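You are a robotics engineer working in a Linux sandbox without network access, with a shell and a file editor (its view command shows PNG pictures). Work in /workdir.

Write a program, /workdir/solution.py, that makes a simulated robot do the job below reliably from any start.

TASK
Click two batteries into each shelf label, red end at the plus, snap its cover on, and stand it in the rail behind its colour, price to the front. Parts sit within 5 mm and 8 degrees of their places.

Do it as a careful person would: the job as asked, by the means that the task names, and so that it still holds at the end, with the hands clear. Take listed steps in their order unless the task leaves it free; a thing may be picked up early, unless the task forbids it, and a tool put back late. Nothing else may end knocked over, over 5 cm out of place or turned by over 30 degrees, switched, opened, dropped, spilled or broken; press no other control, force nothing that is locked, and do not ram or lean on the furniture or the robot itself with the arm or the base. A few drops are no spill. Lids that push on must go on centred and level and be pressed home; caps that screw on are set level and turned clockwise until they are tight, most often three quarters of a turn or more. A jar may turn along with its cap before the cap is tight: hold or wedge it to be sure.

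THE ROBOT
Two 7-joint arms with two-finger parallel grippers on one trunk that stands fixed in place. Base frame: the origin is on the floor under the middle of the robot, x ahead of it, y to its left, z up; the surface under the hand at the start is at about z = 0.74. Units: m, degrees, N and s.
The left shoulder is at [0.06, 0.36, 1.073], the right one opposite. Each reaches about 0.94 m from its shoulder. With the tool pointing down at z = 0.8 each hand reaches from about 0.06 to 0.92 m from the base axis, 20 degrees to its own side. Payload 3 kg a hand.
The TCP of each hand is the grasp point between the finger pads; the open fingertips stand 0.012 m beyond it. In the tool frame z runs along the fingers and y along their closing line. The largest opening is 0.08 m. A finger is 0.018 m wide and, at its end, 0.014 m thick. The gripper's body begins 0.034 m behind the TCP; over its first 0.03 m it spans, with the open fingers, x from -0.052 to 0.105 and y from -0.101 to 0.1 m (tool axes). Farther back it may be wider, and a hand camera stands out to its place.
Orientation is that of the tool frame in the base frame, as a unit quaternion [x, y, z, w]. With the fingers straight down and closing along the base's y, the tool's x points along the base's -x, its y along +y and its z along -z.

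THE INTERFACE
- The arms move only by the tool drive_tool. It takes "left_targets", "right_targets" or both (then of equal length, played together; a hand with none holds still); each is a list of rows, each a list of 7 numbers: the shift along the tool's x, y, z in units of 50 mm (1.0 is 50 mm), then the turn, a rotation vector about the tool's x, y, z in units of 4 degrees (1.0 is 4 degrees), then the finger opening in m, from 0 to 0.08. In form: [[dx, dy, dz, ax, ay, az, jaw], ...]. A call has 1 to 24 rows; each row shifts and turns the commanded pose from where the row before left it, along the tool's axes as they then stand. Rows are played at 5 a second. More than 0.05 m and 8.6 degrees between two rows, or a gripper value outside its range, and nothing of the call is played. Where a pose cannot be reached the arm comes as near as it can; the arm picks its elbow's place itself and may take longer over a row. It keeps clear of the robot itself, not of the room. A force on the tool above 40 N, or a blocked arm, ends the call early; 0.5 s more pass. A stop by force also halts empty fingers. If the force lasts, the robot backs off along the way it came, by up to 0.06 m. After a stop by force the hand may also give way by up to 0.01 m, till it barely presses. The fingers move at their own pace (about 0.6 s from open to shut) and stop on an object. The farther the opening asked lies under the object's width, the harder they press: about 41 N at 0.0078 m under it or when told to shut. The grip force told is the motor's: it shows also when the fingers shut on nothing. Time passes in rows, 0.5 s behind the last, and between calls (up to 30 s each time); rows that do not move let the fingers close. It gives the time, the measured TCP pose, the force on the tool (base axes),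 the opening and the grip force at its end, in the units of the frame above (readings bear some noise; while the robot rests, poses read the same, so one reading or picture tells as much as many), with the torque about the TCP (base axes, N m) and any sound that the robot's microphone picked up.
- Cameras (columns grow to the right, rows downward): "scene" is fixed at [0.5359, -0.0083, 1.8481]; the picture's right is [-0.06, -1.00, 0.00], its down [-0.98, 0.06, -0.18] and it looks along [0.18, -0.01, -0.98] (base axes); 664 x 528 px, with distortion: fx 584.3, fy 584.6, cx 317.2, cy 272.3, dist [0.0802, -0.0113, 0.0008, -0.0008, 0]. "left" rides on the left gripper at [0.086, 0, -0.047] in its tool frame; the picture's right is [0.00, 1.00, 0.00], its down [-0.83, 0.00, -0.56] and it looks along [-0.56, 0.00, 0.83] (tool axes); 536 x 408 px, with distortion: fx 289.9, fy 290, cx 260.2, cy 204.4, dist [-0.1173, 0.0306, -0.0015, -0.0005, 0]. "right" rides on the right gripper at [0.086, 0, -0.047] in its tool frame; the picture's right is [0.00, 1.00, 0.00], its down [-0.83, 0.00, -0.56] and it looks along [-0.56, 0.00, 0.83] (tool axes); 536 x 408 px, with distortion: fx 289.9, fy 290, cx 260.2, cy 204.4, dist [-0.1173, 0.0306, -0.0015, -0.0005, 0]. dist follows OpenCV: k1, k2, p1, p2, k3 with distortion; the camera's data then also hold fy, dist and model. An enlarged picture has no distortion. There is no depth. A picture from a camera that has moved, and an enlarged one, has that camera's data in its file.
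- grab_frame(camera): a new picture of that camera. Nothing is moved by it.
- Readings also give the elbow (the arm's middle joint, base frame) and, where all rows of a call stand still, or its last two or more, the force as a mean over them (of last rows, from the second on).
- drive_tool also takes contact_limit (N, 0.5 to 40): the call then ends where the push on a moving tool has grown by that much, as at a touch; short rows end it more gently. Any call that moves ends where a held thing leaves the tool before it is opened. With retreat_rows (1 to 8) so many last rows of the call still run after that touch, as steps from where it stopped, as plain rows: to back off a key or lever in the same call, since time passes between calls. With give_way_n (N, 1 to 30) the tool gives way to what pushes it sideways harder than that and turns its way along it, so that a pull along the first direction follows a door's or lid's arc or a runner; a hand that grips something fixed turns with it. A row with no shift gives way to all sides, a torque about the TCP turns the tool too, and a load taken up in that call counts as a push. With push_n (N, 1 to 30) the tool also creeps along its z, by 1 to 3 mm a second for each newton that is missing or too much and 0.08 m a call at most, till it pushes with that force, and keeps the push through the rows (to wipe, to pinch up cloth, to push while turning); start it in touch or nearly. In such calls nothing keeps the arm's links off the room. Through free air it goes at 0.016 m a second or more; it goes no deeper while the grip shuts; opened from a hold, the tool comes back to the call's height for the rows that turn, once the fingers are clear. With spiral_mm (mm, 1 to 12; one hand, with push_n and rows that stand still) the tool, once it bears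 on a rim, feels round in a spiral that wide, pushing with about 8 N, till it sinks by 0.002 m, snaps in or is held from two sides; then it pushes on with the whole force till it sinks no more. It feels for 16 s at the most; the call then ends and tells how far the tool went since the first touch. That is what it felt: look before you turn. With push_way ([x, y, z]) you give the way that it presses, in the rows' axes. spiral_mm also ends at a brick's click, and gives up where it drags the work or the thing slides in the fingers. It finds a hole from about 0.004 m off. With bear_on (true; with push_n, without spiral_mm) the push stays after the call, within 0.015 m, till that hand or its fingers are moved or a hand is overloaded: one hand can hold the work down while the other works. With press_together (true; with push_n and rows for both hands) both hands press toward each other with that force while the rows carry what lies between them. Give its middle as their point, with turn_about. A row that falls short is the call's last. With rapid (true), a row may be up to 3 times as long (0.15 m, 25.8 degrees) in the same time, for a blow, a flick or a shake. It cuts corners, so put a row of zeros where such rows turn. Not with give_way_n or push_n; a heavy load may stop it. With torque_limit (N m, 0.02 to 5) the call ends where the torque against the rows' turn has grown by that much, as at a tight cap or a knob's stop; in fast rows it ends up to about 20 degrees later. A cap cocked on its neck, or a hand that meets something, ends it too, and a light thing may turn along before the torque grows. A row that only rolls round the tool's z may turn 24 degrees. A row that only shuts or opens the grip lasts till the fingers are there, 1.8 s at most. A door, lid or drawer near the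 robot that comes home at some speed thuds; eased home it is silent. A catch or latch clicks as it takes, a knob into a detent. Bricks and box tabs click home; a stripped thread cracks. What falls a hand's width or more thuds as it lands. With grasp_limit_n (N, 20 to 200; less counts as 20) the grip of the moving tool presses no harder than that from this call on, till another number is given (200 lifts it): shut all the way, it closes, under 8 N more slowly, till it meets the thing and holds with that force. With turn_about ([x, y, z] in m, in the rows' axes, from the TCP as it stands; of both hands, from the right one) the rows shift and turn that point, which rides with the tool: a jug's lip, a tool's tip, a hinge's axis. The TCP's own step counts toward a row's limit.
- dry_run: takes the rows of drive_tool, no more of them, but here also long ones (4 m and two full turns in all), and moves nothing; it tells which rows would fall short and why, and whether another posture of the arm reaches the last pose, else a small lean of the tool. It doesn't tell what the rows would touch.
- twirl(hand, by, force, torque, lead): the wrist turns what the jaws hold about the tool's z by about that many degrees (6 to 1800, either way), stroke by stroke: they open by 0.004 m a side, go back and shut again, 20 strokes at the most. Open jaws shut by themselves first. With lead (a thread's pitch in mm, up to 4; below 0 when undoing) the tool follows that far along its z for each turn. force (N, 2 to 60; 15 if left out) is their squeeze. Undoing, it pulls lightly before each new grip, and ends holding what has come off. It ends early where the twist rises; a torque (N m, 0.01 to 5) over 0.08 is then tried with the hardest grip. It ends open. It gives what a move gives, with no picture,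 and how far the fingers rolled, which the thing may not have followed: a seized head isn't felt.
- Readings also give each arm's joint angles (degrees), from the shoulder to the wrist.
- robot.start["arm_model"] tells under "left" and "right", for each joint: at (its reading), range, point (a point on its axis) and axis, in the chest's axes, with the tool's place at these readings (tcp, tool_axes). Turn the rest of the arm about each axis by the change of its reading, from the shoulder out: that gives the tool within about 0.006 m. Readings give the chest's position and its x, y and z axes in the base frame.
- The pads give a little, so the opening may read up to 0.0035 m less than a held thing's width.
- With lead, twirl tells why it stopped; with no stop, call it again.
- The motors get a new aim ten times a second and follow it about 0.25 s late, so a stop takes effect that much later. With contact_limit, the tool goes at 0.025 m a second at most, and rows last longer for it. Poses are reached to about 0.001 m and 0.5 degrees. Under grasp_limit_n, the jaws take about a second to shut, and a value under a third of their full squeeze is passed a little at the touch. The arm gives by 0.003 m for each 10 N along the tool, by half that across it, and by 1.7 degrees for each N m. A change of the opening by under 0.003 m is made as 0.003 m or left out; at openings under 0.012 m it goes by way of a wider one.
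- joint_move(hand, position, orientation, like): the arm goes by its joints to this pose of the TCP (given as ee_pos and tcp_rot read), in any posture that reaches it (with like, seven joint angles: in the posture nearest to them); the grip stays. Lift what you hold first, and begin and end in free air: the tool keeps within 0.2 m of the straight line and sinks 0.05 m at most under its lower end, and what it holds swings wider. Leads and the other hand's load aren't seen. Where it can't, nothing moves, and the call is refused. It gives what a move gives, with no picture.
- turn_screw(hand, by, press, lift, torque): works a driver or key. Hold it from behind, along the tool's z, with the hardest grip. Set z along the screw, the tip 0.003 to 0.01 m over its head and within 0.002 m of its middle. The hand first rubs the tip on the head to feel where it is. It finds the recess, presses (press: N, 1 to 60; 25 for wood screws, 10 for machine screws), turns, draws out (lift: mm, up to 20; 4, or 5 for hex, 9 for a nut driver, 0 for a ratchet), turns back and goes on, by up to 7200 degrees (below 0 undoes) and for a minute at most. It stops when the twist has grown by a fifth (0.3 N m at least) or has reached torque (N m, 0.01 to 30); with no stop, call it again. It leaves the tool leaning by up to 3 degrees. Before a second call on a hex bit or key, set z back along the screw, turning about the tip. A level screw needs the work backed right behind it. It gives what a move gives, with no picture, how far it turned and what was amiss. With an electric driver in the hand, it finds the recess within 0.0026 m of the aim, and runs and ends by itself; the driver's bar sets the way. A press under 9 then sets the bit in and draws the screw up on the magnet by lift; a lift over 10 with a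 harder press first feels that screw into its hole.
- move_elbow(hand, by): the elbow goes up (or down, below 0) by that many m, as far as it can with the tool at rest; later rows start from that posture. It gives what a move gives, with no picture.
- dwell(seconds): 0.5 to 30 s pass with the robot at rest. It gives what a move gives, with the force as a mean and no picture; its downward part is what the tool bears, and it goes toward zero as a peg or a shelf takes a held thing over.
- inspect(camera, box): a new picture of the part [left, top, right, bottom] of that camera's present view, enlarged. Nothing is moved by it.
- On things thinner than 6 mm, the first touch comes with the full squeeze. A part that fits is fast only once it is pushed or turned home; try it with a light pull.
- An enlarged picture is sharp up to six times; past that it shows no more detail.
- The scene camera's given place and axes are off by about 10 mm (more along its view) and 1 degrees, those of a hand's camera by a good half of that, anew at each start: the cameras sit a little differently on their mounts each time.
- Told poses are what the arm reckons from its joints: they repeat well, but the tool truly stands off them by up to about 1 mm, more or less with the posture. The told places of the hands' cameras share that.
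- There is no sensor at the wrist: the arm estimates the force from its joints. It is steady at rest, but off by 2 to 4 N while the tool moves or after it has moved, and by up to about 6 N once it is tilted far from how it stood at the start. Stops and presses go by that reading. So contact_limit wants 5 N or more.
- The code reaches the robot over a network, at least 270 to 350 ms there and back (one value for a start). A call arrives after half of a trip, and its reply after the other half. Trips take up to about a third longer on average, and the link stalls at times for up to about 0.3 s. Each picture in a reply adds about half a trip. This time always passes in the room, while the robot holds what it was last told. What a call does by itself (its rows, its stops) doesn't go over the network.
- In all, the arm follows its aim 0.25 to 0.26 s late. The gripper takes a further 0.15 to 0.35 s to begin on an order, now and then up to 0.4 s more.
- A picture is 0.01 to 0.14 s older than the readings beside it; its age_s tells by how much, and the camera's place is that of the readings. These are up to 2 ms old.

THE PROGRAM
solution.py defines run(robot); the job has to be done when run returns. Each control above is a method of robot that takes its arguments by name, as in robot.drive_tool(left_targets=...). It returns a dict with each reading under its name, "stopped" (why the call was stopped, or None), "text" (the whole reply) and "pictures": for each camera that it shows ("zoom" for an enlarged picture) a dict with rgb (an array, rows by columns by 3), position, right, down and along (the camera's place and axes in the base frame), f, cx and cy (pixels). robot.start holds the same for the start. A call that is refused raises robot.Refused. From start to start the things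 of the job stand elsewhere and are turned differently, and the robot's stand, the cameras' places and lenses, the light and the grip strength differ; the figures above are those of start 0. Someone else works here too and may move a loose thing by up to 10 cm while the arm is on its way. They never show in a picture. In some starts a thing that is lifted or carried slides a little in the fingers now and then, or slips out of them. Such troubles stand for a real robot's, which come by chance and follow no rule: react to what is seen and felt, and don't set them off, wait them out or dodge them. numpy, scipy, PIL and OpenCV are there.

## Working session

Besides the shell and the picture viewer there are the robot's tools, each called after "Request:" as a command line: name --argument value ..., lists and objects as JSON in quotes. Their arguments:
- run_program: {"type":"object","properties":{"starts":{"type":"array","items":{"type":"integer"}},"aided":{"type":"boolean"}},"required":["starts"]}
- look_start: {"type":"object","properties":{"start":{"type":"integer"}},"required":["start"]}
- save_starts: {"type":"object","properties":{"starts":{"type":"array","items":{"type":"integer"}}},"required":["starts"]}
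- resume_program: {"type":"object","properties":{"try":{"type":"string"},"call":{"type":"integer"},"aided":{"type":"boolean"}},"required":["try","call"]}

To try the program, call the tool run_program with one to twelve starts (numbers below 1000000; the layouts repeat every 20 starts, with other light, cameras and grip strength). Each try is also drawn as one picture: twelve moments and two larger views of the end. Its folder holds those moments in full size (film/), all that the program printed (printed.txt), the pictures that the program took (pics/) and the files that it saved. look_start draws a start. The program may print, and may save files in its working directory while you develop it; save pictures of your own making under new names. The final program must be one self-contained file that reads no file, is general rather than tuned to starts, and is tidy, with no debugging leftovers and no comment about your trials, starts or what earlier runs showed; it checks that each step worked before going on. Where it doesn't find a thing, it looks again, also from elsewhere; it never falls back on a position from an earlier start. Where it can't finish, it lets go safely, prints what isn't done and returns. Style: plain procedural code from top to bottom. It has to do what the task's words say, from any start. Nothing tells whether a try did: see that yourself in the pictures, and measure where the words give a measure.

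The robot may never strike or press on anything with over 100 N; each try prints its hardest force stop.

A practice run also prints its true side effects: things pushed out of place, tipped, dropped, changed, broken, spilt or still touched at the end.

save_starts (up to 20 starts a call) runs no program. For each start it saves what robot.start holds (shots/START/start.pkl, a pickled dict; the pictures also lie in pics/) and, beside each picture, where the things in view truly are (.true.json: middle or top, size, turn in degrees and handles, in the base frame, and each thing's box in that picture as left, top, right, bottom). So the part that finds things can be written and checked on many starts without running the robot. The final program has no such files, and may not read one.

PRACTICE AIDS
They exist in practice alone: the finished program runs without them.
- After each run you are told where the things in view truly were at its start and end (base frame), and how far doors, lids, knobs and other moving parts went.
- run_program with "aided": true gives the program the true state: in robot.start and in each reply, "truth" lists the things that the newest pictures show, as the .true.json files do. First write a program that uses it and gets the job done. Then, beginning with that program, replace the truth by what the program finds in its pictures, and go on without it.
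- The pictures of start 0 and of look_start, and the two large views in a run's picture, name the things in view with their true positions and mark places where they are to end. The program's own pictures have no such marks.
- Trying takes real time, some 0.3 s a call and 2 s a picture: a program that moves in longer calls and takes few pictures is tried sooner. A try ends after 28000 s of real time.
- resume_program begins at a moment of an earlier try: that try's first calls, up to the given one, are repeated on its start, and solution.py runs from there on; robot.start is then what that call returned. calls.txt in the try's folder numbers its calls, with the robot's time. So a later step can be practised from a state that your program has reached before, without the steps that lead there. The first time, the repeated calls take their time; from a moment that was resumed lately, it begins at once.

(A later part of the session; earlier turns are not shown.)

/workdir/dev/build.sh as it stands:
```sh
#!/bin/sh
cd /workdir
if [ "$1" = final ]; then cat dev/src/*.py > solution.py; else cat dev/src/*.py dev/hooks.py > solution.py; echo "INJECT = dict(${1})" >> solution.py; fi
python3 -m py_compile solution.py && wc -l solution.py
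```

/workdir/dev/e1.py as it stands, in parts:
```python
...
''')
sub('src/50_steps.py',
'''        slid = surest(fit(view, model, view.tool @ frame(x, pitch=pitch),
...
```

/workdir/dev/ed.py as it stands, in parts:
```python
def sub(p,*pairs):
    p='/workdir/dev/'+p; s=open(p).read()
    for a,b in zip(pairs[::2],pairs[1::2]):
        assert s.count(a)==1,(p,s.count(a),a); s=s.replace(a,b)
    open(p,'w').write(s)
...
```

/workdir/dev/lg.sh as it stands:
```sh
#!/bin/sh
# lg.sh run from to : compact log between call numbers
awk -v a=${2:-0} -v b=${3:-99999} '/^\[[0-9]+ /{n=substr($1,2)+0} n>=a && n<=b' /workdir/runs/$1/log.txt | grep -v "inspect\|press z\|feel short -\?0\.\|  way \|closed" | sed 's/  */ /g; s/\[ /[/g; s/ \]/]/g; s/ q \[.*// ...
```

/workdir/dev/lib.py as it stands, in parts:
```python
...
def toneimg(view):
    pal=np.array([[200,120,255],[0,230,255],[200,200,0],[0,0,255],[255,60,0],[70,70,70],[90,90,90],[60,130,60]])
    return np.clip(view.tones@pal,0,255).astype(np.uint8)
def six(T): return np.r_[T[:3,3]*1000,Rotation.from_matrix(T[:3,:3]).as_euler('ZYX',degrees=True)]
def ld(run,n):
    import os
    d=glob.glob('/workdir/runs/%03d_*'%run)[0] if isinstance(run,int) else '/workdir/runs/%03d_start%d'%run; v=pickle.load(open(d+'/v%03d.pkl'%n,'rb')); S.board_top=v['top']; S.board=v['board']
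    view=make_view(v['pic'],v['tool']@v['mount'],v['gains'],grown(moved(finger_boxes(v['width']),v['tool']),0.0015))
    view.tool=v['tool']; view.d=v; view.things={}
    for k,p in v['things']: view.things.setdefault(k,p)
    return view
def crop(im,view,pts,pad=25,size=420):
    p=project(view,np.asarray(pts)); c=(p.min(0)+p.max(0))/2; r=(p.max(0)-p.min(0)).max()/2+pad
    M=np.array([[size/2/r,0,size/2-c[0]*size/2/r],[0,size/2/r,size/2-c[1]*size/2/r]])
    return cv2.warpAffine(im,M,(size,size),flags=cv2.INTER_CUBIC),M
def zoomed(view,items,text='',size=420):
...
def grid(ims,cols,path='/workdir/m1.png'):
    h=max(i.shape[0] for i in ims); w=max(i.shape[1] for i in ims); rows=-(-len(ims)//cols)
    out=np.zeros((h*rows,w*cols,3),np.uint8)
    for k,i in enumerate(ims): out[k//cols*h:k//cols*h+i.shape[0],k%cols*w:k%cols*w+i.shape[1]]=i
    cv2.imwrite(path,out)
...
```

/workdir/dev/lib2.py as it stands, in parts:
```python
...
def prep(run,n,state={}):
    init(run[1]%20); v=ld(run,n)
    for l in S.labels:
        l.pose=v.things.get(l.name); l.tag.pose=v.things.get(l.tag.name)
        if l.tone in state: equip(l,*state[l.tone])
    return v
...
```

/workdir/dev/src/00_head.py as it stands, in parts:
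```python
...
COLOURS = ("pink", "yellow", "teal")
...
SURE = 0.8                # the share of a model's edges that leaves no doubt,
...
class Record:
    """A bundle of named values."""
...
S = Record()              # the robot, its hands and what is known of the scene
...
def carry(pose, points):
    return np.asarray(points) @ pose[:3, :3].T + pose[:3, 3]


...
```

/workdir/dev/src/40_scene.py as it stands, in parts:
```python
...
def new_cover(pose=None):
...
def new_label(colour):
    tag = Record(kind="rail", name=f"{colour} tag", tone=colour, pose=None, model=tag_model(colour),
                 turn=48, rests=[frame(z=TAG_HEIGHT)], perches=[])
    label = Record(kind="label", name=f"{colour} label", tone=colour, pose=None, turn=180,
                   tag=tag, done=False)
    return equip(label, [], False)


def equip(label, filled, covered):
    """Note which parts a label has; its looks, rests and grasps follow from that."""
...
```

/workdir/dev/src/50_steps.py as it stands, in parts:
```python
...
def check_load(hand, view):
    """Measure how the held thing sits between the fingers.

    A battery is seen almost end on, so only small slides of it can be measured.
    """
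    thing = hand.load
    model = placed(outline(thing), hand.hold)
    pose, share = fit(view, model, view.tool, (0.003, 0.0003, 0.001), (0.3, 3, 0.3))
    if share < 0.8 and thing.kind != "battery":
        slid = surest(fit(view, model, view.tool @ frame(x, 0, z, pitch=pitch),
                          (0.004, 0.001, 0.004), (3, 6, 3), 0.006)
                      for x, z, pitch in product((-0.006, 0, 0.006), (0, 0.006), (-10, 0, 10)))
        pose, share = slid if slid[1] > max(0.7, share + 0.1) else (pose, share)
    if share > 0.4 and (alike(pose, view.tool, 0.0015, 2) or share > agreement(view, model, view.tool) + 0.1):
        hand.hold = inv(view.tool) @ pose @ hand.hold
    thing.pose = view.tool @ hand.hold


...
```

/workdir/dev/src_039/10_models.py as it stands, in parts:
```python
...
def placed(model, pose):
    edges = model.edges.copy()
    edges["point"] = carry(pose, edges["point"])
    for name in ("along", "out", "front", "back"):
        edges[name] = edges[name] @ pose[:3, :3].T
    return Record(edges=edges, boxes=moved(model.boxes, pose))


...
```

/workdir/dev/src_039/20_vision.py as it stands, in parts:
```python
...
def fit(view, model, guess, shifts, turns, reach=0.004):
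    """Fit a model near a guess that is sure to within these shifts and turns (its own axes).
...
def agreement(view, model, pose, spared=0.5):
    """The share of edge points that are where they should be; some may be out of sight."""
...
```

```bash
cd /workdir/dev; cp -r src src_041; python3 - <<'E'
from ed import *
sub('src/50_steps.py',
'''    A battery is seen almost end on, so only small slides of it can be measured.
''','''    A battery is seen almost end on, so only small slides of it can be measured. A cover's far edge
    is easily mistaken for one behind it, so a larger slide has to show clearly.
''',
'''    pose, share = fit(view, model, view.tool, (0.003, 0.0003, 0.001), (0.3, 3, 0.3))
    if share < 0.8 and thing.kind != "battery":
''','''    tilt = 0.5 if thing.kind == "cover" else 3
    pose, share = fit(view, model, view.tool, (0.003, 0.0003, 0.001), (0.3, tilt, 0.3))
    if share < SURE and thing.kind != "battery":
''',
'''slid if slid[1] > max(0.7, share + 0.1) else''','''slid if slid[1] > np.clip(share + 0.3, 0.7, 0.85) else''')
E
cat > t38.py <<'E'
exec(open('lib2.py').read())
res=pickle.load(open('cov.pkl','rb'))
E=[]
for c,tilt,o in res:
    v=ld(c[:2],c[2]); h=Record(load=new_cover(),hold=v.d['hold']); check_load(h,v)
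    p=h.load.pose; cen=carry(p,(0,0,0.007)); t=min([t for t in v.d['truth'] if t['name']=='battery cover'],key=lambda t:norm(np.array(t['centre'])-cen))
    e=np.r_[(cen-t['centre'])*1000,np.degrees(np.arccos(min(1,abs(p[2,2]))))-tilt]; E.append(e)
    if np.abs(e).max()>1.7: print(c,tilt,e)
print(np.sqrt((np.array(E)**2).mean(0)))
for k in ('none','narrow','stiff'): print(k,np.sqrt((np.array([np.r_[o[k][1],o[k][2]-t] for c,t,o in res])**2).mean(0)))
v=prep((33,33),131); l=[x for x in S.labels]
for col in COLOURS:
  for st in (([],False),([0],False),([0,1],False),([0,1],True)):
    h=Record(load=equip(new_label(col),*st),hold=v.d['hold'])
    if agreement(v,placed(h.load.model,h.hold),v.tool)>0.05:
        check_load(h,v); print(col,st,six(h.hold@inv(v.d['hold'])),agreement(v,h.load.model,h.load.pose))
E
python3 t38.py
```

```text
(30, 34, 136) 0 [ 1.87 -0.07  1.18  0.49]
(39, 38, 28) 0 [-0.08 -1.84  0.35  0.1 ]
(39, 38, 75) 1 [-0.3  -1.8   0.18 -0.86]
(39, 45, 84) 0 [2.31 0.25 0.21 0.28]
(40, 48, 64) 0 [-1.85  0.38  0.23  0.67]
(41, 68, 64) 0 [-0.77 -0.73  2.19  0.93]
[0.68 0.63 0.63 0.48]
none [0.76 0.7  0.69 0.38]
narrow [0.67 0.74 0.65 1.22]
stiff [0.68 0.63 0.63 0.48]
```

```bash
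cd /workdir/dev; grep -n -A2 "look 131 " ../runs/033_start33/log.txt | cut -c1-200; cat > t39.py <<'E'
exec(open('lib2.py').read())
v=prep((33,33),131)
for col in COLOURS:
  for st in (([],False),([0,1],True)):
    h=Record(load=equip(new_label(col),*st),hold=v.d['hold'])
    check_load(h,v); print(col,st,six(h.hold@inv(v.d['hold'])),agreement(v,h.load.model,h.load.pose))
E
python3 t39.py
```

```text
535:[445 964s] look 131 right q [ -33.   56.   61.  115. -124.   48.  104.]
536-[445 964s]   load yellow label change [0. 0. 0. 0. 0. 0.] [ 669.9 -101.4  826.9  -36.3   89.8  -36.6] err [-0.6 -4.4  7.9] trueyaw 92.0 tilt 93 [0.32, 0.27, 0.15, 0.32] w 0.0601
537-[445 964s]   sight yellow tag [ 651.3 -100.7  760.8    0.     0.     0. ] err [-0.7 -0.7  0.8] trueyaw -90.0 tilt 0 [1.0, 1.0]
pink ([], False) [0. 0. 0. 0. 0. 0.] 0.0
pink ([0, 1], True) [0. 0. 0. 0. 0. 0.] 0.0
yellow ([], False) [ 3.7  -0.19  7.94  4.4   4.31 -6.81] 1.0
yellow ([0, 1], True) [ 3.7  -0.19  7.94  4.4   4.31 -6.81] 1.0
teal ([], False) [0. 0. 0. 0. 0. 0.] 0.0
teal ([0, 1], True) [0. 0. 0. 0. 0. 0.] 0.0
```

```bash
cd /workdir; sh dev/build.sh
```

```text
1658 solution.py
```

Request:
run_program --starts '[81,83,84,85,87,89,90,93,96,98,99]' --aided true

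```text
start 81: the program ran to its end; ended at 952 s after 494 calls; force stops 0; side effects: none; picture: runs/042_start81/film.png
truly, at the start (base frame, m): shelf label middle [0.586, -0.26, 0.755], turned 90.0 degrees; shelf label middle [0.586, -0.04, 0.755], turned 90.0 degrees; shelf label middle [0.586, -0.15, 0.755], turned 90.0 degrees; battery middle [0.713, 0.21, 0.761], turned -90.0 degrees; battery middle [0.713, 0.11, 0.761], turned 90.0 degrees; battery cover middle [0.723, -0.41, 0.755], turned -90.0 degrees; battery middle [0.633, 0.21, 0.761], turned 90.0 degrees; battery middle [0.633, 0.11, 0.761], turned -90.0 degrees; battery cover middle [0.635, -0.545, 0.755], turned 105.0 degrees; battery middle [0.553, 0.21, 0.761], turned -90.0 degrees; battery middle [0.553, 0.11, 0.761], turned 90.0 degrees; battery cover middle [0.543, -0.41, 0.755], turned -90.0 degrees; green kit board middle [0.633, -0.15, 0.749], turned -90.0 degrees; label rail middle [0.728, -0.15, 0.761], turned -90.0 degrees
truly, at the end (base frame, m): shelf label middle [0.733, -0.055, 0.798], turned 90.0 degrees; shelf label middle [0.733, -0.15, 0.798], turned 90.0 degrees; shelf label middle [0.733, -0.244, 0.798], turned 90.0 degrees; battery middle [0.739, -0.055, 0.795], turned 90.0 degrees; battery middle [0.74, -0.055, 0.816], turned 90.0 degrees; battery cover middle [0.742, -0.244, 0.805], turned -90.0 degrees; battery cover middle [0.741, -0.055, 0.806], turned 90.0 degrees; battery cover middle [0.741, -0.15, 0.806], turned -90.0 degrees; green kit board middle [0.633, -0.15, 0.749], turned -90.0 degrees
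Looking again: the pink label cannot be set down.
Looking again: the pink label is not where it was.
calls 494 looks 96 time 951.5 cpu 115

start 83: the program ran to its end; ended at 1062 s after 549 calls; force stops 0; side effects: none; picture: runs/042_start83/film.png
truly, at the start (base frame, m): shelf label middle [0.586, -0.21, 0.755], turned 90.0 degrees; shelf label middle [0.586, 0.01, 0.755], turned 90.0 degrees; shelf label middle [0.596, -0.083, 0.755], turned 24.0 degrees; battery middle [0.713, 0.26, 0.761], turned -90.0 degrees; battery middle [0.713, 0.16, 0.761], turned 90.0 degrees; battery cover middle [0.723, -0.36, 0.755], turned -90.0 degrees; battery middle [0.633, 0.26, 0.761], turned 90.0 degrees; battery middle [0.633, 0.16, 0.761], turned -90.0 degrees; battery cover middle [0.636, -0.411, 0.755], turned 113.0 degrees; battery middle [0.553, 0.26, 0.761], turned -90.0 degrees; battery middle [0.553, 0.16, 0.761], turned 90.0 degrees; battery cover middle [0.543, -0.36, 0.755], turned -90.0 degrees; green kit board middle [0.633, -0.1, 0.749], turned -90.0 degrees; label rail middle [0.728, -0.1, 0.761], turned -90.0 degrees; shelf label leaflet middle [0.97, -0.032, 0.873], turned -87.0 degrees
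truly, at the end (base frame, m): shelf label middle [0.733, -0.005, 0.798], turned 90.0 degrees; shelf label middle [0.733, -0.101, 0.798], turned 90.0 degrees; shelf label middle [0.733, -0.194, 0.798], turned 90.0 degrees; battery cover middle [0.741, -0.005, 0.805], turned -90.0 degrees; battery cover middle [0.741, -0.194, 0.805], turned 90.0 degrees; battery cover middle [0.741, -0.101, 0.805], turned -90.0 degrees
Looking again: the battery has slipped out of the left hand.
Looking again: the pink label has slipped out of the left hand.
calls 549 looks 112 time 1062.2 cpu 93

start 84: the program ran to its end; ended at 812 s after 425 calls; force stops 0; side effects: none; picture: runs/042_start84/film.png
truly, at the start (base frame, m): shelf label middle [0.536, -0.26, 0.755], turned 90.0 degrees; shelf label middle [0.538, -0.016, 0.755], turned -140.0 degrees; shelf label middle [0.537, -0.128, 0.755], turned -92.0 degrees; battery middle [0.663, 0.21, 0.761], turned -90.0 degrees; battery middle [0.663, 0.11, 0.761], turned 90.0 degrees; battery cover middle [0.666, -0.438, 0.755], turned -69.0 degrees; battery middle [0.583, 0.21, 0.761], turned 90.0 degrees; battery middle [0.583, 0.11, 0.761], turned -90.0 degrees; battery cover middle [0.575, -0.503, 0.755], turned 61.0 degrees; battery middle [0.503, 0.21, 0.761], turned -90.0 degrees; battery middle [0.503, 0.11, 0.761], turned 90.0 degrees; battery cover middle [0.493, -0.41, 0.755], turned -90.0 degrees; label rail middle [0.678, -0.15, 0.761], turned -90.0 degrees; green kit board middle [0.583, -0.15, 0.749], turned -90.0 degrees; shelf label leaflet middle [0.905, -0.195, 0.873], turned -88.0 degrees
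truly, at the end (base frame, m): shelf label middle [0.683, -0.055, 0.798], turned 90.0 degrees; shelf label middle [0.683, -0.15, 0.798], turned 90.0 degrees; shelf label middle [0.683, -0.246, 0.798], turned 90.0 degrees; battery middle [0.689, -0.055, 0.795], turned 90.0 degrees; battery middle [0.69, -0.055, 0.816], turned 90.0 degrees; battery cover middle [0.691, -0.055, 0.805], turned -90.0 degrees; battery middle [0.689, -0.246, 0.795], turned 90.0 degrees; battery middle [0.69, -0.246, 0.816], turned 90.0 degrees; battery cover middle [0.691, -0.246, 0.805], turned -90.0 degrees; battery middle [0.689, -0.15, 0.795], turned 90.0 degrees; battery middle [0.69, -0.15, 0.816], turned 90.0 degrees; battery cover middle [0.691, -0.15, 0.806], turned -90.0 degrees; green kit board middle [0.583, -0.15, 0.749], turned -90.0 degrees; label rail middle [0.678, -0.15, 0.761], turned -90.0 degrees
calls 425 looks 73 time 812.2 cpu 56

start 85: the program ran to its end; ended at 1213 s after 615 calls; force stops 0; side effects: none; picture: runs/042_start85/film.png
truly, at the start (base frame, m): shelf label middle [0.586, -0.26, 0.755], turned 90.0 degrees; shelf label middle [0.596, -0.054, 0.755], turned -2.0 degrees; shelf label middle [0.586, -0.15, 0.755], turned 90.0 degrees; battery middle [0.713, 0.21, 0.761], turned -90.0 degrees; battery middle [0.713, 0.11, 0.761], turned 90.0 degrees; battery cover middle [0.732, -0.427, 0.755], turned 31.0 degrees; battery middle [0.633, 0.21, 0.761], turned 90.0 degrees; battery middle [0.633, 0.11, 0.761], turned -90.0 degrees; battery cover middle [0.634, -0.453, 0.755], turned 15.0 degrees; battery middle [0.553, 0.21, 0.761], turned -90.0 degrees; battery middle [0.553, 0.11, 0.761], turned 90.0 degrees; battery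 cover middle [0.543, -0.41, 0.755], turned -90.0 degrees; green kit board middle [0.633, -0.15, 0.749], turned -90.0 degrees; label rail middle [0.728, -0.15, 0.761], turned -90.0 degrees; shelf label leaflet middle [0.962, -0.116, 0.873], turned -100.0 degrees
truly, at the end (base frame, m): shelf label middle [0.733, -0.056, 0.798], turned 90.0 degrees; shelf label middle [0.733, -0.15, 0.798], turned 90.0 degrees; shelf label middle [0.733, -0.246, 0.798], turned 90.0 degrees; battery middle [0.739, -0.056, 0.795], turned 90.0 degrees; battery middle [0.74, -0.056, 0.816], turned 90.0 degrees; battery cover middle [0.741, -0.056, 0.806], turned -90.0 degrees; battery cover middle [0.741, -0.246, 0.806], turned -90.0 degrees; battery cover middle [0.741, -0.15, 0.806], turned -90.0 degrees; green kit board middle [0.633, -0.15, 0.749], turned -90.0 degrees
Looking again: the battery has slipped out of the left hand.
Looking again: the teal label is not in the left hand as it should be.
Looking again: the teal label is not in the left hand as it should be.
Looking again: the battery has slipped out of the left hand.
calls 615 looks 121 time 1212.6 cpu 115

start 87: the program ran to its end; ended at 1074 s after 525 calls; force stops 0; side effects: none; picture: runs/042_start87/film.png
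truly, at the start (base frame, m): shelf label middle [0.536, -0.26, 0.755], turned 90.0 degrees; shelf label middle [0.536, -0.04, 0.755], turned 90.0 degrees; shelf label middle [0.539, -0.126, 0.755], turned 84.0 degrees; battery middle [0.663, 0.21, 0.761], turned -90.0 degrees; battery middle [0.663, 0.11, 0.761], turned 90.0 degrees; battery cover middle [0.689, -0.444, 0.755], turned 21.0 degrees; battery middle [0.583, 0.21, 0.761], turned 90.0 degrees; battery middle [0.583, 0.11, 0.761], turned -90.0 degrees; battery cover middle [0.583, -0.51, 0.755], turned -90.0 degrees; battery middle [0.503, 0.21, 0.761], turned -90.0 degrees; battery middle [0.503, 0.11, 0.761], turned 90.0 degrees; battery cover middle [0.476, -0.425, 0.755], turned -166.0 degrees; label rail middle [0.678, -0.15, 0.761], turned -90.0 degrees; green kit board middle [0.583, -0.15, 0.749], turned -90.0 degrees; shelf label leaflet middle [0.93, -0.194, 0.873], turned -82.0 degrees
truly, at the end (base frame, m): shelf label middle [0.683, -0.055, 0.798], turned 90.0 degrees; shelf label middle [0.683, -0.15, 0.798], turned 90.0 degrees; shelf label middle [0.683, -0.244, 0.798], turned 90.0 degrees; battery middle [0.689, -0.055, 0.795], turned 90.0 degrees; battery middle [0.69, -0.055, 0.816], turned 90.0 degrees; battery cover middle [0.691, -0.055, 0.806], turned -90.0 degrees; battery cover middle [0.691, -0.244, 0.806], turned -90.0 degrees; battery cover middle [0.691, -0.15, 0.806], turned 90.0 degrees; green kit board middle [0.583, -0.15, 0.749], turned -90.0 degrees; label rail middle [0.678, -0.15, 0.761], turned -90.0 degrees
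Looking again: the yellow label has slipped out of the right hand.
Looking again: the cover is not where it was.
Looking again: the pink label has slipped out of the right hand.
calls 525 looks 112 time 1073.5 cpu 121

start 89: the program ran to its end; ended at 772 s after 423 calls; force stops 0; side effects: none; picture: runs/042_start89/film.png
truly, at the start (base frame, m): shelf label middle [0.636, -0.31, 0.755], turned 90.0 degrees; shelf label middle [0.643, -0.07, 0.755], turned -57.0 degrees; shelf label middle [0.659, -0.207, 0.755], turned -163.0 degrees; battery middle [0.763, 0.16, 0.761], turned -90.0 degrees; battery middle [0.763, 0.06, 0.761], turned 90.0 degrees; battery cover middle [0.761, -0.489, 0.755], turned -24.0 degrees; battery middle [0.683, 0.16, 0.761], turned 90.0 degrees; battery middle [0.683, 0.06, 0.761], turned -90.0 degrees; battery cover middle [0.682, -0.608, 0.755], turned -88.0 degrees; battery middle [0.603, 0.16, 0.761], turned -90.0 degrees; battery middle [0.603, 0.06, 0.761], turned 90.0 degrees; battery cover middle [0.609, -0.467, 0.755], turned -95.0 degrees; green kit board middle [0.683, -0.2, 0.749], turned -90.0 degrees; label rail middle [0.778, -0.2, 0.761], turned -90.0 degrees; shelf label leaflet middle [0.998, -0.205, 0.873], turned -97.0 degrees
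truly, at the end (base frame, m): shelf label middle [0.783, -0.104, 0.798], turned 90.0 degrees; shelf label middle [0.783, -0.2, 0.798], turned 90.0 degrees; shelf label middle [0.783, -0.295, 0.798], turned 90.0 degrees; battery middle [0.79, -0.104, 0.816], turned 89.0 degrees; battery middle [0.789, -0.104, 0.795], turned 90.0 degrees; battery cover middle [0.791, -0.295, 0.806], turned -90.0 degrees; battery middle [0.789, -0.295, 0.795], turned 90.0 degrees; battery middle [0.79, -0.295, 0.816], turned 90.0 degrees; battery cover middle [0.791, -0.104, 0.805], turned -90.0 degrees; battery middle [0.789, -0.2, 0.795], turned 90.0 degrees; battery middle [0.79, -0.2, 0.816], turned 90.0 degrees; battery cover middle [0.791, -0.2, 0.805], turned -90.0 degrees; green kit board middle [0.683, -0.2, 0.749], turned -90.0 degrees
calls 423 looks 73 time 771.7 cpu 49

start 90: the program ran to its end; ended at 805 s after 422 calls; force stops 0; side effects: none; picture: runs/042_start90/film.png
truly, at the start (base frame, m): shelf label middle [0.586, -0.21, 0.755], turned 90.0 degrees; shelf label middle [0.575, -0.015, 0.755], turned -79.0 degrees; shelf label middle [0.586, -0.1, 0.755], turned 90.0 degrees; battery middle [0.713, 0.26, 0.761], turned -90.0 degrees; battery middle [0.713, 0.16, 0.761], turned 90.0 degrees; battery cover middle [0.723, -0.36, 0.755], turned -90.0 degrees; battery middle [0.633, 0.26, 0.761], turned 90.0 degrees; battery middle [0.633, 0.16, 0.761], turned -90.0 degrees; battery cover middle [0.62, -0.4, 0.755], turned 178.0 degrees; battery middle [0.553, 0.26, 0.761], turned -90.0 degrees; battery middle [0.553, 0.16, 0.761], turned 90.0 degrees; battery cover middle [0.543, -0.36, 0.755], turned -90.0 degrees; label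 rail middle [0.728, -0.1, 0.761], turned -90.0 degrees; green kit board middle [0.633, -0.1, 0.749], turned -90.0 degrees; shelf label leaflet middle [0.959, -0.177, 0.873], turned -89.0 degrees
truly, at the end (base frame, m): shelf label middle [0.733, -0.004, 0.798], turned 90.0 degrees; shelf label middle [0.733, -0.1, 0.798], turned 90.0 degrees; shelf label middle [0.733, -0.195, 0.798], turned 90.0 degrees; battery middle [0.739, -0.004, 0.795], turned 90.0 degrees; battery middle [0.74, -0.004, 0.816], turned 90.0 degrees; battery cover middle [0.741, -0.004, 0.805], turned -90.0 degrees; battery middle [0.739, -0.195, 0.795], turned 90.0 degrees; battery middle [0.74, -0.195, 0.816], turned 90.0 degrees; battery cover middle [0.741, -0.195, 0.806], turned 90.0 degrees; battery middle [0.739, -0.1, 0.795], turned 90.0 degrees; battery middle [0.74, -0.1, 0.816], turned 90.0 degrees; battery cover middle [0.741, -0.1, 0.806], turned -90.0 degrees
calls 422 looks 73 time 804.9 cpu 52

start 93: the program ran to its end; ended at 959 s after 506 calls; force stops 0; side effects: none; picture: runs/042_start93/film.png
truly, at the start (base frame, m): shelf label middle [0.536, -0.21, 0.755], turned 90.0 degrees; shelf label middle [0.536, 0.01, 0.755], turned 90.0 degrees; shelf label middle [0.536, -0.1, 0.755], turned 90.0 degrees; battery middle [0.663, 0.26, 0.761], turned -90.0 degrees; battery middle [0.663, 0.16, 0.761], turned 90.0 degrees; battery cover middle [0.673, -0.36, 0.755], turned -90.0 degrees; battery middle [0.583, 0.26, 0.761], turned 90.0 degrees; battery middle [0.583, 0.16, 0.761], turned -90.0 degrees; battery cover middle [0.567, -0.467, 0.755], turned -173.0 degrees; battery middle [0.503, 0.26, 0.761], turned -90.0 degrees; battery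 middle [0.503, 0.16, 0.761], turned 90.0 degrees; battery cover middle [0.493, -0.36, 0.755], turned -90.0 degrees; label rail middle [0.678, -0.1, 0.761], turned -90.0 degrees; green kit board middle [0.583, -0.1, 0.749], turned -90.0 degrees; shelf label leaflet middle [0.921, -0.101, 0.873], turned -100.0 degrees
truly, at the end (base frame, m): shelf label middle [0.683, -0.004, 0.798], turned 90.0 degrees; shelf label middle [0.683, -0.1, 0.798], turned 90.0 degrees; shelf label middle [0.683, -0.194, 0.798], turned 90.0 degrees; battery middle [0.689, -0.004, 0.795], turned 90.0 degrees; battery middle [0.69, -0.004, 0.816], turned 90.0 degrees; battery cover middle [0.691, -0.004, 0.805], turned -90.0 degrees; battery middle [0.689, -0.194, 0.795], turned 90.0 degrees; battery middle [0.69, -0.194, 0.816], turned 90.0 degrees; battery cover middle [0.691, -0.194, 0.806], turned 90.0 degrees; battery cover middle [0.691, -0.1, 0.806], turned -90.0 degrees; security tag middle [0.498, -0.79, 0.75], turned -110.0 degrees; green kit board middle [0.583, -0.1, 0.749], turned -90.0 degrees
Looking again: the yellow label has slipped out of the right hand.
Looking again: the battery has slipped out of the left hand.
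calls 506 looks 102 time 959.1 cpu 82

start 96: the program ran to its end; ended at 812 s after 425 calls; force stops 0; side effects: none; picture: runs/042_start96/film.png
truly, at the start (base frame, m): shelf label middle [0.581, -0.269, 0.755], turned -94.0 degrees; shelf label middle [0.58, -0.013, 0.755], turned -6.0 degrees; shelf label middle [0.586, -0.15, 0.755], turned 90.0 degrees; battery middle [0.713, 0.21, 0.761], turned -90.0 degrees; battery middle [0.713, 0.11, 0.761], turned 90.0 degrees; battery cover middle [0.723, -0.41, 0.755], turned -90.0 degrees; battery middle [0.633, 0.21, 0.761], turned 90.0 degrees; battery middle [0.633, 0.11, 0.761], turned -90.0 degrees; battery cover middle [0.642, -0.447, 0.755], turned 146.0 degrees; battery middle [0.553, 0.21, 0.761], turned -90.0 degrees; battery middle [0.553, 0.11, 0.761], turned 90.0 degrees; battery cover middle [0.543, -0.41, 0.755], turned -90.0 degrees; green kit board middle [0.633, -0.15, 0.749], turned -90.0 degrees; label rail middle [0.728, -0.15, 0.761], turned -90.0 degrees; shelf label leaflet middle [0.938, -0.132, 0.873], turned -84.0 degrees
truly, at the end (base frame, m): shelf label middle [0.733, -0.055, 0.798], turned 90.0 degrees; shelf label middle [0.733, -0.149, 0.798], turned 90.0 degrees; shelf label middle [0.733, -0.245, 0.798], turned 90.0 degrees; battery middle [0.739, -0.055, 0.795], turned 90.0 degrees; battery middle [0.74, -0.055, 0.816], turned 90.0 degrees; battery cover middle [0.741, -0.055, 0.805], turned -90.0 degrees; battery middle [0.739, -0.245, 0.795], turned 90.0 degrees; battery middle [0.74, -0.245, 0.816], turned 90.0 degrees; battery cover middle [0.741, -0.245, 0.806], turned 90.0 degrees; battery middle [0.739, -0.149, 0.795], turned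 90.0 degrees; battery middle [0.74, -0.149, 0.816], turned 90.0 degrees; battery cover middle [0.741, -0.149, 0.806], turned -90.0 degrees; green kit board middle [0.633, -0.15, 0.749], turned -90.0 degrees
calls 425 looks 73 time 811.4 cpu 54

start 98: the program ran to its end; ended at 812 s after 418 calls; force stops 0; side effects: none; picture: runs/042_start98/film.png
truly, at the start (base frame, m): shelf label middle [0.576, -0.287, 0.755], turned 61.0 degrees; shelf label middle [0.586, -0.09, 0.755], turned 90.0 degrees; shelf label middle [0.586, -0.2, 0.755], turned 90.0 degrees; battery middle [0.713, 0.16, 0.761], turned -90.0 degrees; battery middle [0.713, 0.06, 0.761], turned 90.0 degrees; battery cover middle [0.723, -0.46, 0.755], turned -90.0 degrees; battery middle [0.633, 0.16, 0.761], turned 90.0 degrees; battery middle [0.633, 0.06, 0.761], turned -90.0 degrees; battery cover middle [0.64, -0.509, 0.755], turned -16.0 degrees; battery middle [0.553, 0.16, 0.761], turned -90.0 degrees; battery middle [0.553, 0.06, 0.761], turned 90.0 degrees; battery cover middle [0.543, -0.46, 0.755], turned -90.0 degrees; green kit board middle [0.633, -0.2, 0.749], turned -90.0 degrees; label rail middle [0.728, -0.2, 0.761], turned -90.0 degrees
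truly, at the end (base frame, m): shelf label middle [0.733, -0.105, 0.798], turned 90.0 degrees; shelf label middle [0.733, -0.2, 0.798], turned 90.0 degrees; shelf label middle [0.733, -0.294, 0.798], turned 90.0 degrees; battery middle [0.739, -0.105, 0.795], turned 90.0 degrees; battery middle [0.74, -0.105, 0.816], turned 90.0 degrees; battery cover middle [0.741, -0.105, 0.805], turned -90.0 degrees; battery middle [0.739, -0.294, 0.795], turned 90.0 degrees; battery middle [0.74, -0.294, 0.816], turned 90.0 degrees; battery cover middle [0.741, -0.294, 0.806], turned -90.0 degrees; battery middle [0.739, -0.2, 0.795], turned 90.0 degrees; battery middle [0.74, -0.2, 0.816], turned 90.0 degrees; battery cover middle [0.741, -0.2, 0.805], turned -90.0 degrees; green kit board middle [0.633, -0.2, 0.749], turned -90.0 degrees; label rail middle [0.728, -0.2, 0.761], turned -90.0 degrees
calls 418 looks 73 time 812.0 cpu 58

start 99: the program ran to its end; ended at 991 s after 517 calls; force stops 1, the hardest at 40 N; side effects: none; picture: runs/042_start99/film.png
truly, at the start (base frame, m): shelf label middle [0.686, -0.26, 0.755], turned 90.0 degrees; shelf label middle [0.7, -0.066, 0.755], turned -178.0 degrees; shelf label middle [0.686, -0.15, 0.755], turned 90.0 degrees; battery middle [0.813, 0.21, 0.761], turned -90.0 degrees; battery middle [0.813, 0.11, 0.761], turned 90.0 degrees; battery cover middle [0.823, -0.41, 0.755], turned -90.0 degrees; battery middle [0.733, 0.21, 0.761], turned 90.0 degrees; battery middle [0.733, 0.11, 0.761], turned -90.0 degrees; battery cover middle [0.743, -0.539, 0.755], turned -104.0 degrees; battery middle [0.653, 0.21, 0.761], turned -90.0 degrees; battery middle [0.653, 0.11, 0.761], turned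 90.0 degrees; battery cover middle [0.643, -0.41, 0.755], turned -90.0 degrees; green kit board middle [0.733, -0.15, 0.749], turned -90.0 degrees; label rail middle [0.828, -0.15, 0.761], turned -90.0 degrees
truly, at the end (base frame, m): shelf label middle [0.834, -0.055, 0.798], turned 90.0 degrees; shelf label middle [0.834, -0.15, 0.798], turned 90.0 degrees; shelf label middle [0.834, -0.245, 0.798], turned 90.0 degrees; battery middle [0.84, -0.055, 0.816], turned 90.0 degrees; battery cover middle [0.842, -0.055, 0.806], turned -90.0 degrees; battery middle [0.839, -0.055, 0.795], turned 90.0 degrees; battery cover middle [0.842, -0.245, 0.806], turned 90.0 degrees; battery cover middle [0.842, -0.15, 0.806], turned -90.0 degrees
Looking again: the battery has slipped out of the left hand.
Looking again: a part is not in sight.
calls 517 looks 105 time 991.3 cpu 109
```

```bash
cd /workdir; for s in 81 85 99; do echo "--- $s"; grep -n "SETBACK\|force\|REFUSED" runs/042_start$s/log.txt | cut -c1-220; done
```

```text
--- 81
61:[54 164s]   * drive_tool ['right_targets'] stopped in row 1 (right hand): the force on the tool changed by as much as was asked; the commanded pose now lies on the row's line, as far along as the tool got ["stopped in
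181:[175 378s]   * drive_tool ['right_targets'] stopped in row 4 (right hand): the force on the tool changed by as much as was asked; the commanded pose now lies on the row's line, as far along as the tool got ["stopped 
183:[175 378s] !! SETBACK the pink label cannot be set down [0.99]
357:[338 669s] !! SETBACK the pink label is not where it was [0.0, 0.0]
--- 85
195:[194 399s] !! SETBACK the battery has slipped out of the left hand [0.97, 0.95]
344:[328 643s] !! SETBACK the teal label is not in the left hand as it should be [0.83, 0.66, 0.5, 0.25, 0.25, 0.23]
393:[371 743s] !! SETBACK the teal label is not in the left hand as it should be [0.83, 0.76, 0.5, 0.21, 0.22, 0.2]
494:[479 958s] !! SETBACK the battery has slipped out of the left hand [0.91, 0.91]
--- 99
217:[214 432s] !! SETBACK the battery has slipped out of the left hand [0.92, 0.92]
302:[275 558s] !! SETBACK the battery is not where it was [0.0, 0.0]
413:[392 771s]   * drive_tool ['left_targets'] stopped in row 1 (left hand): the force on the tool passed its limit at 40 N (the readings are from after the stop); the commanded pose is now the measured one ['stopped in 
435:[408 796s] !! SETBACK a part is not in sight [0.99, 0.97]
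```

```bash
cd /workdir; W=200 dev/lg.sh 042_start81 45 58; echo; W=200 dev/lg.sh 042_start81 160 200;  echo; W=200 dev/lg.sh 042_start81 300 345 | head -40
```

```text
[50 158s] look 18 right
[50 158s] load yellow label change [0. -0.2 -1. -0. 0.1 -0.] [585. -12. 779.7 89.9 -0. -0.] err [1. -0. 1.2] trueyaw 180.0 tilt 0 [0.98] w 0.0585
[54 164s] * drive_tool ['right_targets'] stopped in row 1 (right hand): the force on the tool changed by as much as was asked; the commanded pose now lies on the row's line, as far along as the tool g
[56 167s] == bring_part yellow label

[161 356s] == check_standing yellow label
[163 358s] look 34 right
[163 358s] sight yellow tag [702.6 -149.8 760.5 0.1 -0. 0.] err [0.6 0.3 0.5] trueyaw -90.0 tilt 0 [1.0, 1.0]
[163 358s] stands [724.4 -150.1 798. 0. 90. 0.] err [-1.1 -0.1 0.] trueyaw 90.0 tilt 93 rel [-1. -0.6 1.5 -0. 3.8 0.4] [0.86]
[163 358s] == lay_out pink label
[165 361s] look 35 right
[165 361s] sight pink label [586.6 -260. 748. 0.2 -0. 0.] err [0.6 0. 0.5] trueyaw 90.0 tilt 0 [1.0, 1.0]
[173 374s] look 36 right
[173 374s] load pink label change [0.4 -0.1 -1.2 -0. 0.4 0.] [565.7 -132.4 778.8 90.1 0.6 -0.] err [0.7 -0.3 0.3] trueyaw 180.0 tilt 1 [0.99] w 0.0585
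[175 378s] * drive_tool ['right_targets'] stopped in row 4 (right hand): the force on the tool changed by as much as was asked; the commanded pose now lies on the row's line, as far along as the tool 
[175 378s] feel short 15.0 off [0.3 0.4 -15. -0. 0. 0.3] F 2.5
[175 378s] !! SETBACK the pink label cannot be set down [0.99]
[175 378s] == recover 
[184 398s] * joint_move [] None []
[184 398s] swung right [0. -26. -12. 158. -7. 48. -6.]
[184 398s] == survey 
[186 401s] look 37 left
[188 404s] look 38 left
[191 410s] look 39 right
[193 413s] look 40 right
[193 413s] scene board [[465.0, 800.0], [-575.0, 275.0]] 
 pink label [586.6 -258.7 748. 0.6] 
 yellow label [723.6 -148.7 798. 0.4] 
 teal label [586.4 -147.5 748. 0.3] 
 pink tag [701. -53.8 760.5 0.4] 
 yellow tag [701.6 -148.8 760.5 0.4] 
 teal tag [702.2 -243.8 760.5 0.4] 
 battery [712.6 210.4 761.2 -90.5] 
 battery [632.4 209.2 761.2 89.5] 
 battery [632.1 110.6 761.2 -89.4] 
 battery [712.1 109.5 761.2 89.1] 
 cover [722.7 -408.3 748. -0.1] 
 cover [635.3 -544.7 748. 14.6]
[193 413s] == look_closer 
[195 424s] look 41 right
[195 424s] sight pink label [587.1 -259.1 748. 0.6 -0. 0.] err [1.1 -0.1 0.5] trueyaw 90.0 tilt 0 [0.99, 0.99]
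[197 426s] look 42 right
[197 426s] sight teal label [587.1 -149.2 748. -0. -0. 0.] err [1.1 0.8 0.5] trueyaw 90.0 tilt 0 [0.99, 0.99]
[199 430s] look 43 right
[199 430s] sight cover [635.9 -544.9 748. 14.6 -0. -0.] err [0.9 0.1 0.] trueyaw 105.0 tilt 0 [1.0, 1.0]

[300 598s] * drive_tool ['right_targets'] None ['heard: snap']
[303 601s] look 62 right
[303 601s] sight teal label [580.5 -128. 748. 90.6 -0. 0.] err [0.5 -0. 0.5] trueyaw -180.0 tilt 0 [0.99, 0.99]
[303 601s] == take_by_the_head teal label
[306 609s] look 63 left
[306 609s] sight teal label [579.8 -127.9 748. 90.5 0. -0.] err [-0.2 0.1 0.5] trueyaw -180.0 tilt 0 [0.99, 0.99]
[312 619s] pass left -> right
[314 626s] * joint_move [] None []
[314 626s] swung right [-82. 79. 88. 132. -44. 49. -58.]
[316 627s] look 64 right
[316 627s] take [573.1 -128.3 858.7 91.2 55.2 1.] err [0.1 -1.1 -0.] trueyaw -180.0 tilt 55 [0.86, 0.86, 0.86]
[325 648s] * joint_move [] None []
[325 648s] swung left [0. -26. -12. 158. -7. 48. -6.]
[325 648s] == stand_in_rail teal label
[328 656s] look 65 right
[328 656s] load teal label change [-0.9 -0.1 0.3 -0.1 0.6 0.1] [723.7 -243. 825.2 -171.1 89.2 -171.6] err [0.2 0.1 0.1] trueyaw 91.0 tilt 90 [0.76, 0.5, 0.51, 0.53] w 0.059
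[328 656s] sight teal tag [702.3 -245. 760.5 0.3 -0. 0.] err [-0.2 0.2 0.5] trueyaw -90.0 tilt 0 [1.0, 1.0]
[334 664s] == check_standing teal label
[336 666s] look 66 right
[336 666s] sight teal tag [702.7 -244.8 760.5 0. -0. 0.] err [0.6 0.2 0.5] trueyaw -90.0 tilt 0 [1.0, 1.0]
[336 666s] stands [724.3 -244.9 798. 0.3 90. 0.] err [-1.2 -0.8 0.] trueyaw 90.0 tilt 93 rel [-0.9 0.7 1.7 0. 3.6 -0.1] [0.9]
[336 666s] == lay_out pink label
[338 669s] look 67 right
[338 669s] !! SETBACK the pink label is not where it was [0.0, 0.0]
[338 669s] == recover 
[341 680s] * joint_move [] None []
[341 680s] swung right [0. -26. -12. 158. -7. 48. -6.]
[341 680s] == survey 
[343 683s] look 68 left
[345 686s] look 69 left
```

```bash
cd /workdir; W=200 dev/lg.sh 042_start85 300 330;  echo; W=200 dev/lg.sh 042_start85 355 420 | grep -v "^ "; echo; echo; awk '/^\[[0-9]+ /{n=substr($1,2)+0} n>=380 && n<=396' runs/042_start99/log.txt | cut -c1-200
```

```text
[300 592s] look 61 right
[300 592s] load cover change [-0.3 -0. 0.1 -0.1 -0. 0.1] [618.8 -79.4 787.3 -90.9 0.1 0.2] err [-0.2 -0.4 0.3] trueyaw -1.0 tilt 0 [0.57, 0.2, 0.17, 0.53] w 0.0535
[300 592s] sight teal label [584.6 -70.7 747.9 89.1 -0. 0.] err [0.6 0.3 0.4] trueyaw 179.0 tilt 0 [0.93, 0.92]
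[306 602s] == press_in cover teal label
[308 604s] look 62 right
[308 604s] sight teal label [584.5 -70.5 747.9 89.2 -0. -0.] err [0.5 0.5 0.4] trueyaw 179.0 tilt 0 [0.99, 0.99]
[308 604s] seat [-0.1 0.1 0.3 -0. 0.1 0.1] [1.0]
[312 611s] * drive_tool ['right_targets'] None ['heard: snap']
[315 614s] look 63 right
[315 614s] sight teal label [583.4 -70.9 747.9 89.4 0. 0.] err [-0.6 0.1 0.4] trueyaw 179.0 tilt 0 [0.88, 0.88]
[315 614s] == take_by_the_head teal label
[318 623s] look 64 left
[318 623s] sight teal label [583.3 -71.2 747.9 89.3 -0. 0.] err [-0.7 -0.2 0.4] trueyaw 179.0 tilt 0 [0.5, 0.83, 0.83, 0.66, 0.5]
[324 633s] pass left -> right
[326 641s] * joint_move [] None []
[326 641s] swung right [-74. 84. 88. 131. -54. 48. -48.]
[328 643s] look 65 right
[328 643s] !! SETBACK the teal label is not in the left hand as it should be [0.83, 0.66, 0.5, 0.25, 0.25, 0.23]
[328 643s] == recover 

[357 716s] look 73 left
[357 716s] sight battery [713.1 109.2 761.1 89.7 -0. -0.] err [0.1 -0.8 0.1] trueyaw 90.0 tilt 11 [0.98, 0.98]
[359 719s] look 74 left
[359 719s] sight battery [713.2 210.4 761.1 -90. 0. -0.] err [0.2 0.4 0.1] trueyaw -90.0 tilt 11 [0.94, 0.94]
[359 719s] == take_by_the_head teal label
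[361 724s] look 75 left
[361 724s] sight teal label [584.3 -71.6 747.9 88.8 0. 0.] err [0.3 -0.6 0.4] trueyaw 179.0 tilt 0 [0.5, 0.83, 0.83, 0.76, 0.5]
[367 734s] pass left -> right
[369 741s] * joint_move [] None []
[369 741s] swung right [-75. 84. 88. 131. -54. 48. -48.]
[371 743s] look 76 right
[371 743s] !! SETBACK the teal label is not in the left hand as it should be [0.83, 0.76, 0.5, 0.21, 0.22, 0.2]
[371 743s] == recover 
[375 756s] * joint_move [] None []
[375 756s] swung right [-29. -26. 19. 158. 11. 48. -19.]
[382 770s] == survey 
[384 772s] look 77 left
[386 775s] look 78 left
[389 782s] look 79 right
[391 785s] look 80 right
[391 785s] scene board [[465.0, 795.0], [-575.0, 275.0]] 
[391 785s] == look_closer 
[393 797s] look 81 right
[393 797s] sight pink label [585.9 -259.7 747.9 0.1 -0. 0.] err [-0.1 0.3 0.4] trueyaw 90.0 tilt 0 [0.99, 0.99]
[395 800s] look 82 right
[395 800s] sight teal label [584.1 -72. 747.9 89.3 0. -0.] err [0.1 -0. 0.4] trueyaw 179.0 tilt 0 [1.0, 1.0]
[397 804s] look 83 right
[397 804s] sight cover [731.3 -426.9 747.9 -59.2 -0. 0.] err [-0.7 0.1 -0.1] trueyaw 31.0 tilt 0 [1.0, 1.0]
[400 810s] look 84 left
[400 810s] sight battery [713.2 109.3 761.1 89.8 -0. -0.] err [0.2 -0.7 0.1] trueyaw 90.0 tilt 11 [0.97, 0.97]
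[402 813s] look 85 left
[402 813s] sight battery [713. 210. 761.1 -90. -0. -0.] err [-0. -0. 0.1] trueyaw -90.0 tilt 11 [0.94, 0.94]
[402 813s] == lay_out teal label
[405 821s] look 86 right
[405 821s] sight teal label [584. -73. 747.9 89.3 0. -0.] err [0. -1. 0.4] trueyaw 179.0 tilt 0 [0.97, 0.97]
[413 832s] look 87 right
[413 832s] load teal label change [0.1 -0. -0.5 0. -0.1 -0.] [585.8 -75.4 778.4 89.7 -0.2 0.3] err [-0.2 -0.4 -0.1] trueyaw 180.0 tilt 1 [0.87] w 0.0588
[419 842s] == take_by_the_head teal label


[381 747s]   feel short 0.3 off [ 0.5  0.6 -0.3  0.1  0.   0.2] F -1.0
[383 750s] == bring_part pink label
[385 759s]   * joint_move [] None []
[385 759s]   swung right [-29. -26.  19. 158.  11.  48. -20.]
[387 763s]   * inspect [] None ['2.39 times; it has an f, cx and cy of its own']
[387 763s] look 80 left q [  8.  58.  18.  71. -31.  40. -52.]
[387 763s]   sight battery [813.  109.  761.3  90.1  -0.    0. ] err [-0.  -1.   0.3] trueyaw 90.0 tilt 11 [0.92, 0.92]
[391 770s]   feel short -0.5 off [-0.2 -0.5  0.4 -0.  -0.2  0.2] F 1.0
[392 771s]   * drive_tool ['left_targets'] stopped in row 1 (left hand): the force on the tool passed its limit at 40 N (the readings are from after the stop); the commanded pose is now the measured o
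[392 771s]   closed to 0.0094
[392 771s]   closed left battery 0.0094
[393 773s]   way left margin 0.62 grasp [  0.    2.9  10.3  -0.    0.  164. ] seat [665.  -68.5 767.2 180.    0.   12. ]
[395 777s]   * inspect [] None ['1.12 times; it has an f, cx and cy of its own']
[395 777s] look 81 left q [ 31.  63.   6.  59. -10.  61.  39.]
[395 777s]   load battery change [ 0.8 -0.1  0.9 -0.   1.1  0. ] [698.5 -68.6 795.9 179.9  -1.   12.2] err [ 0.5 -0.6 -0.1] trueyaw 180.0 tilt 8 [0.89] w 0.0094
[395 777s]   sight pink label [664.5 -51.1 748.1  89.6  -0.    0. ] err [-0.5 -1.1  0.6] trueyaw 180.0 tilt 0 [0.99, 0.98]
```

```bash
cd /workdir/dev; cat > t40.py <<'E'
exec(open('lib2.py').read())
ims=[]
for n in (64,65,76):
    v=prep((42,85),n,{'teal':([0,1],True)}); l=S.labels[2]
    ims.append(zoomed(v,[(l.model,l.pose)],str(n),400))
for n in (64,65,76):
    v=prep((42,85),n,{'teal':([0,1],True)}); l=S.labels[2]
    ims.append(crop(toneimg(v),v,carry(l.pose,l.model.edges['point']),12,400)[0])
    print([ (t['centre'],t['yaw'],t['tilt']) for t in v.d['truth'] if t['name']=='shelf label'], six(l.pose), v.d['gains'])
grid(ims,3)
E
python3 t40.py; cd ..; grep -h "feel short" runs/0[34]*/log.txt | awk '{for(i=1;i<=NF;i++) if($i=="short" && $(i+1)>3) print}' | wc -l;  grep -B1 "feel short" runs/03[4-9]*/log.txt runs/04*/log.txt | grep "feel short" | awk '{for(i=1;i<=NF;i++) if($i=="short" && $(i+1)>3) print}' | cut -c1-170
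```

```text
[([0.586, -0.26, 0.755], 90.0, 0), ([0.733, -0.15, 0.798], 90.0, 93), ([0.584, -0.071, 0.755], 179.0, 0)] [583.36 -70.9  747.86  89.41   0.     0.  ] [1.04 1.   0.91]
[([0.586, -0.26, 0.755], 90.0, 0), ([0.733, -0.15, 0.798], 90.0, 93), ([0.573, -0.064, 0.862], 180.0, 55)] [572.23 -70.94 857.35  90.07  55.2    0.31] [1.   1.   0.93]
[([0.586, -0.26, 0.755], 90.0, 0), ([0.733, -0.15, 0.798], 90.0, 93), ([0.571, -0.066, 0.863], -180.0, 55)] [569.96 -71.52 857.62  90.5   55.09   0.26] [1.   1.   0.93]
10
runs/041_start54/log.txt:[274 513s]   feel short 9.9 off [ 1.8  1.1 -9.7 -0.  -0.3 -0. ] F -1.4
runs/041_start54/log.txt:[279 524s]   feel short 4.5 off [-0.2  0.5 -4.5  0.1 -0.1 -0.2] F -0.9
runs/042_start81/log.txt:[175 378s]   feel short 15.0 off [  0.3   0.4 -15.   -0.    0.    0.3] F 2.5
```

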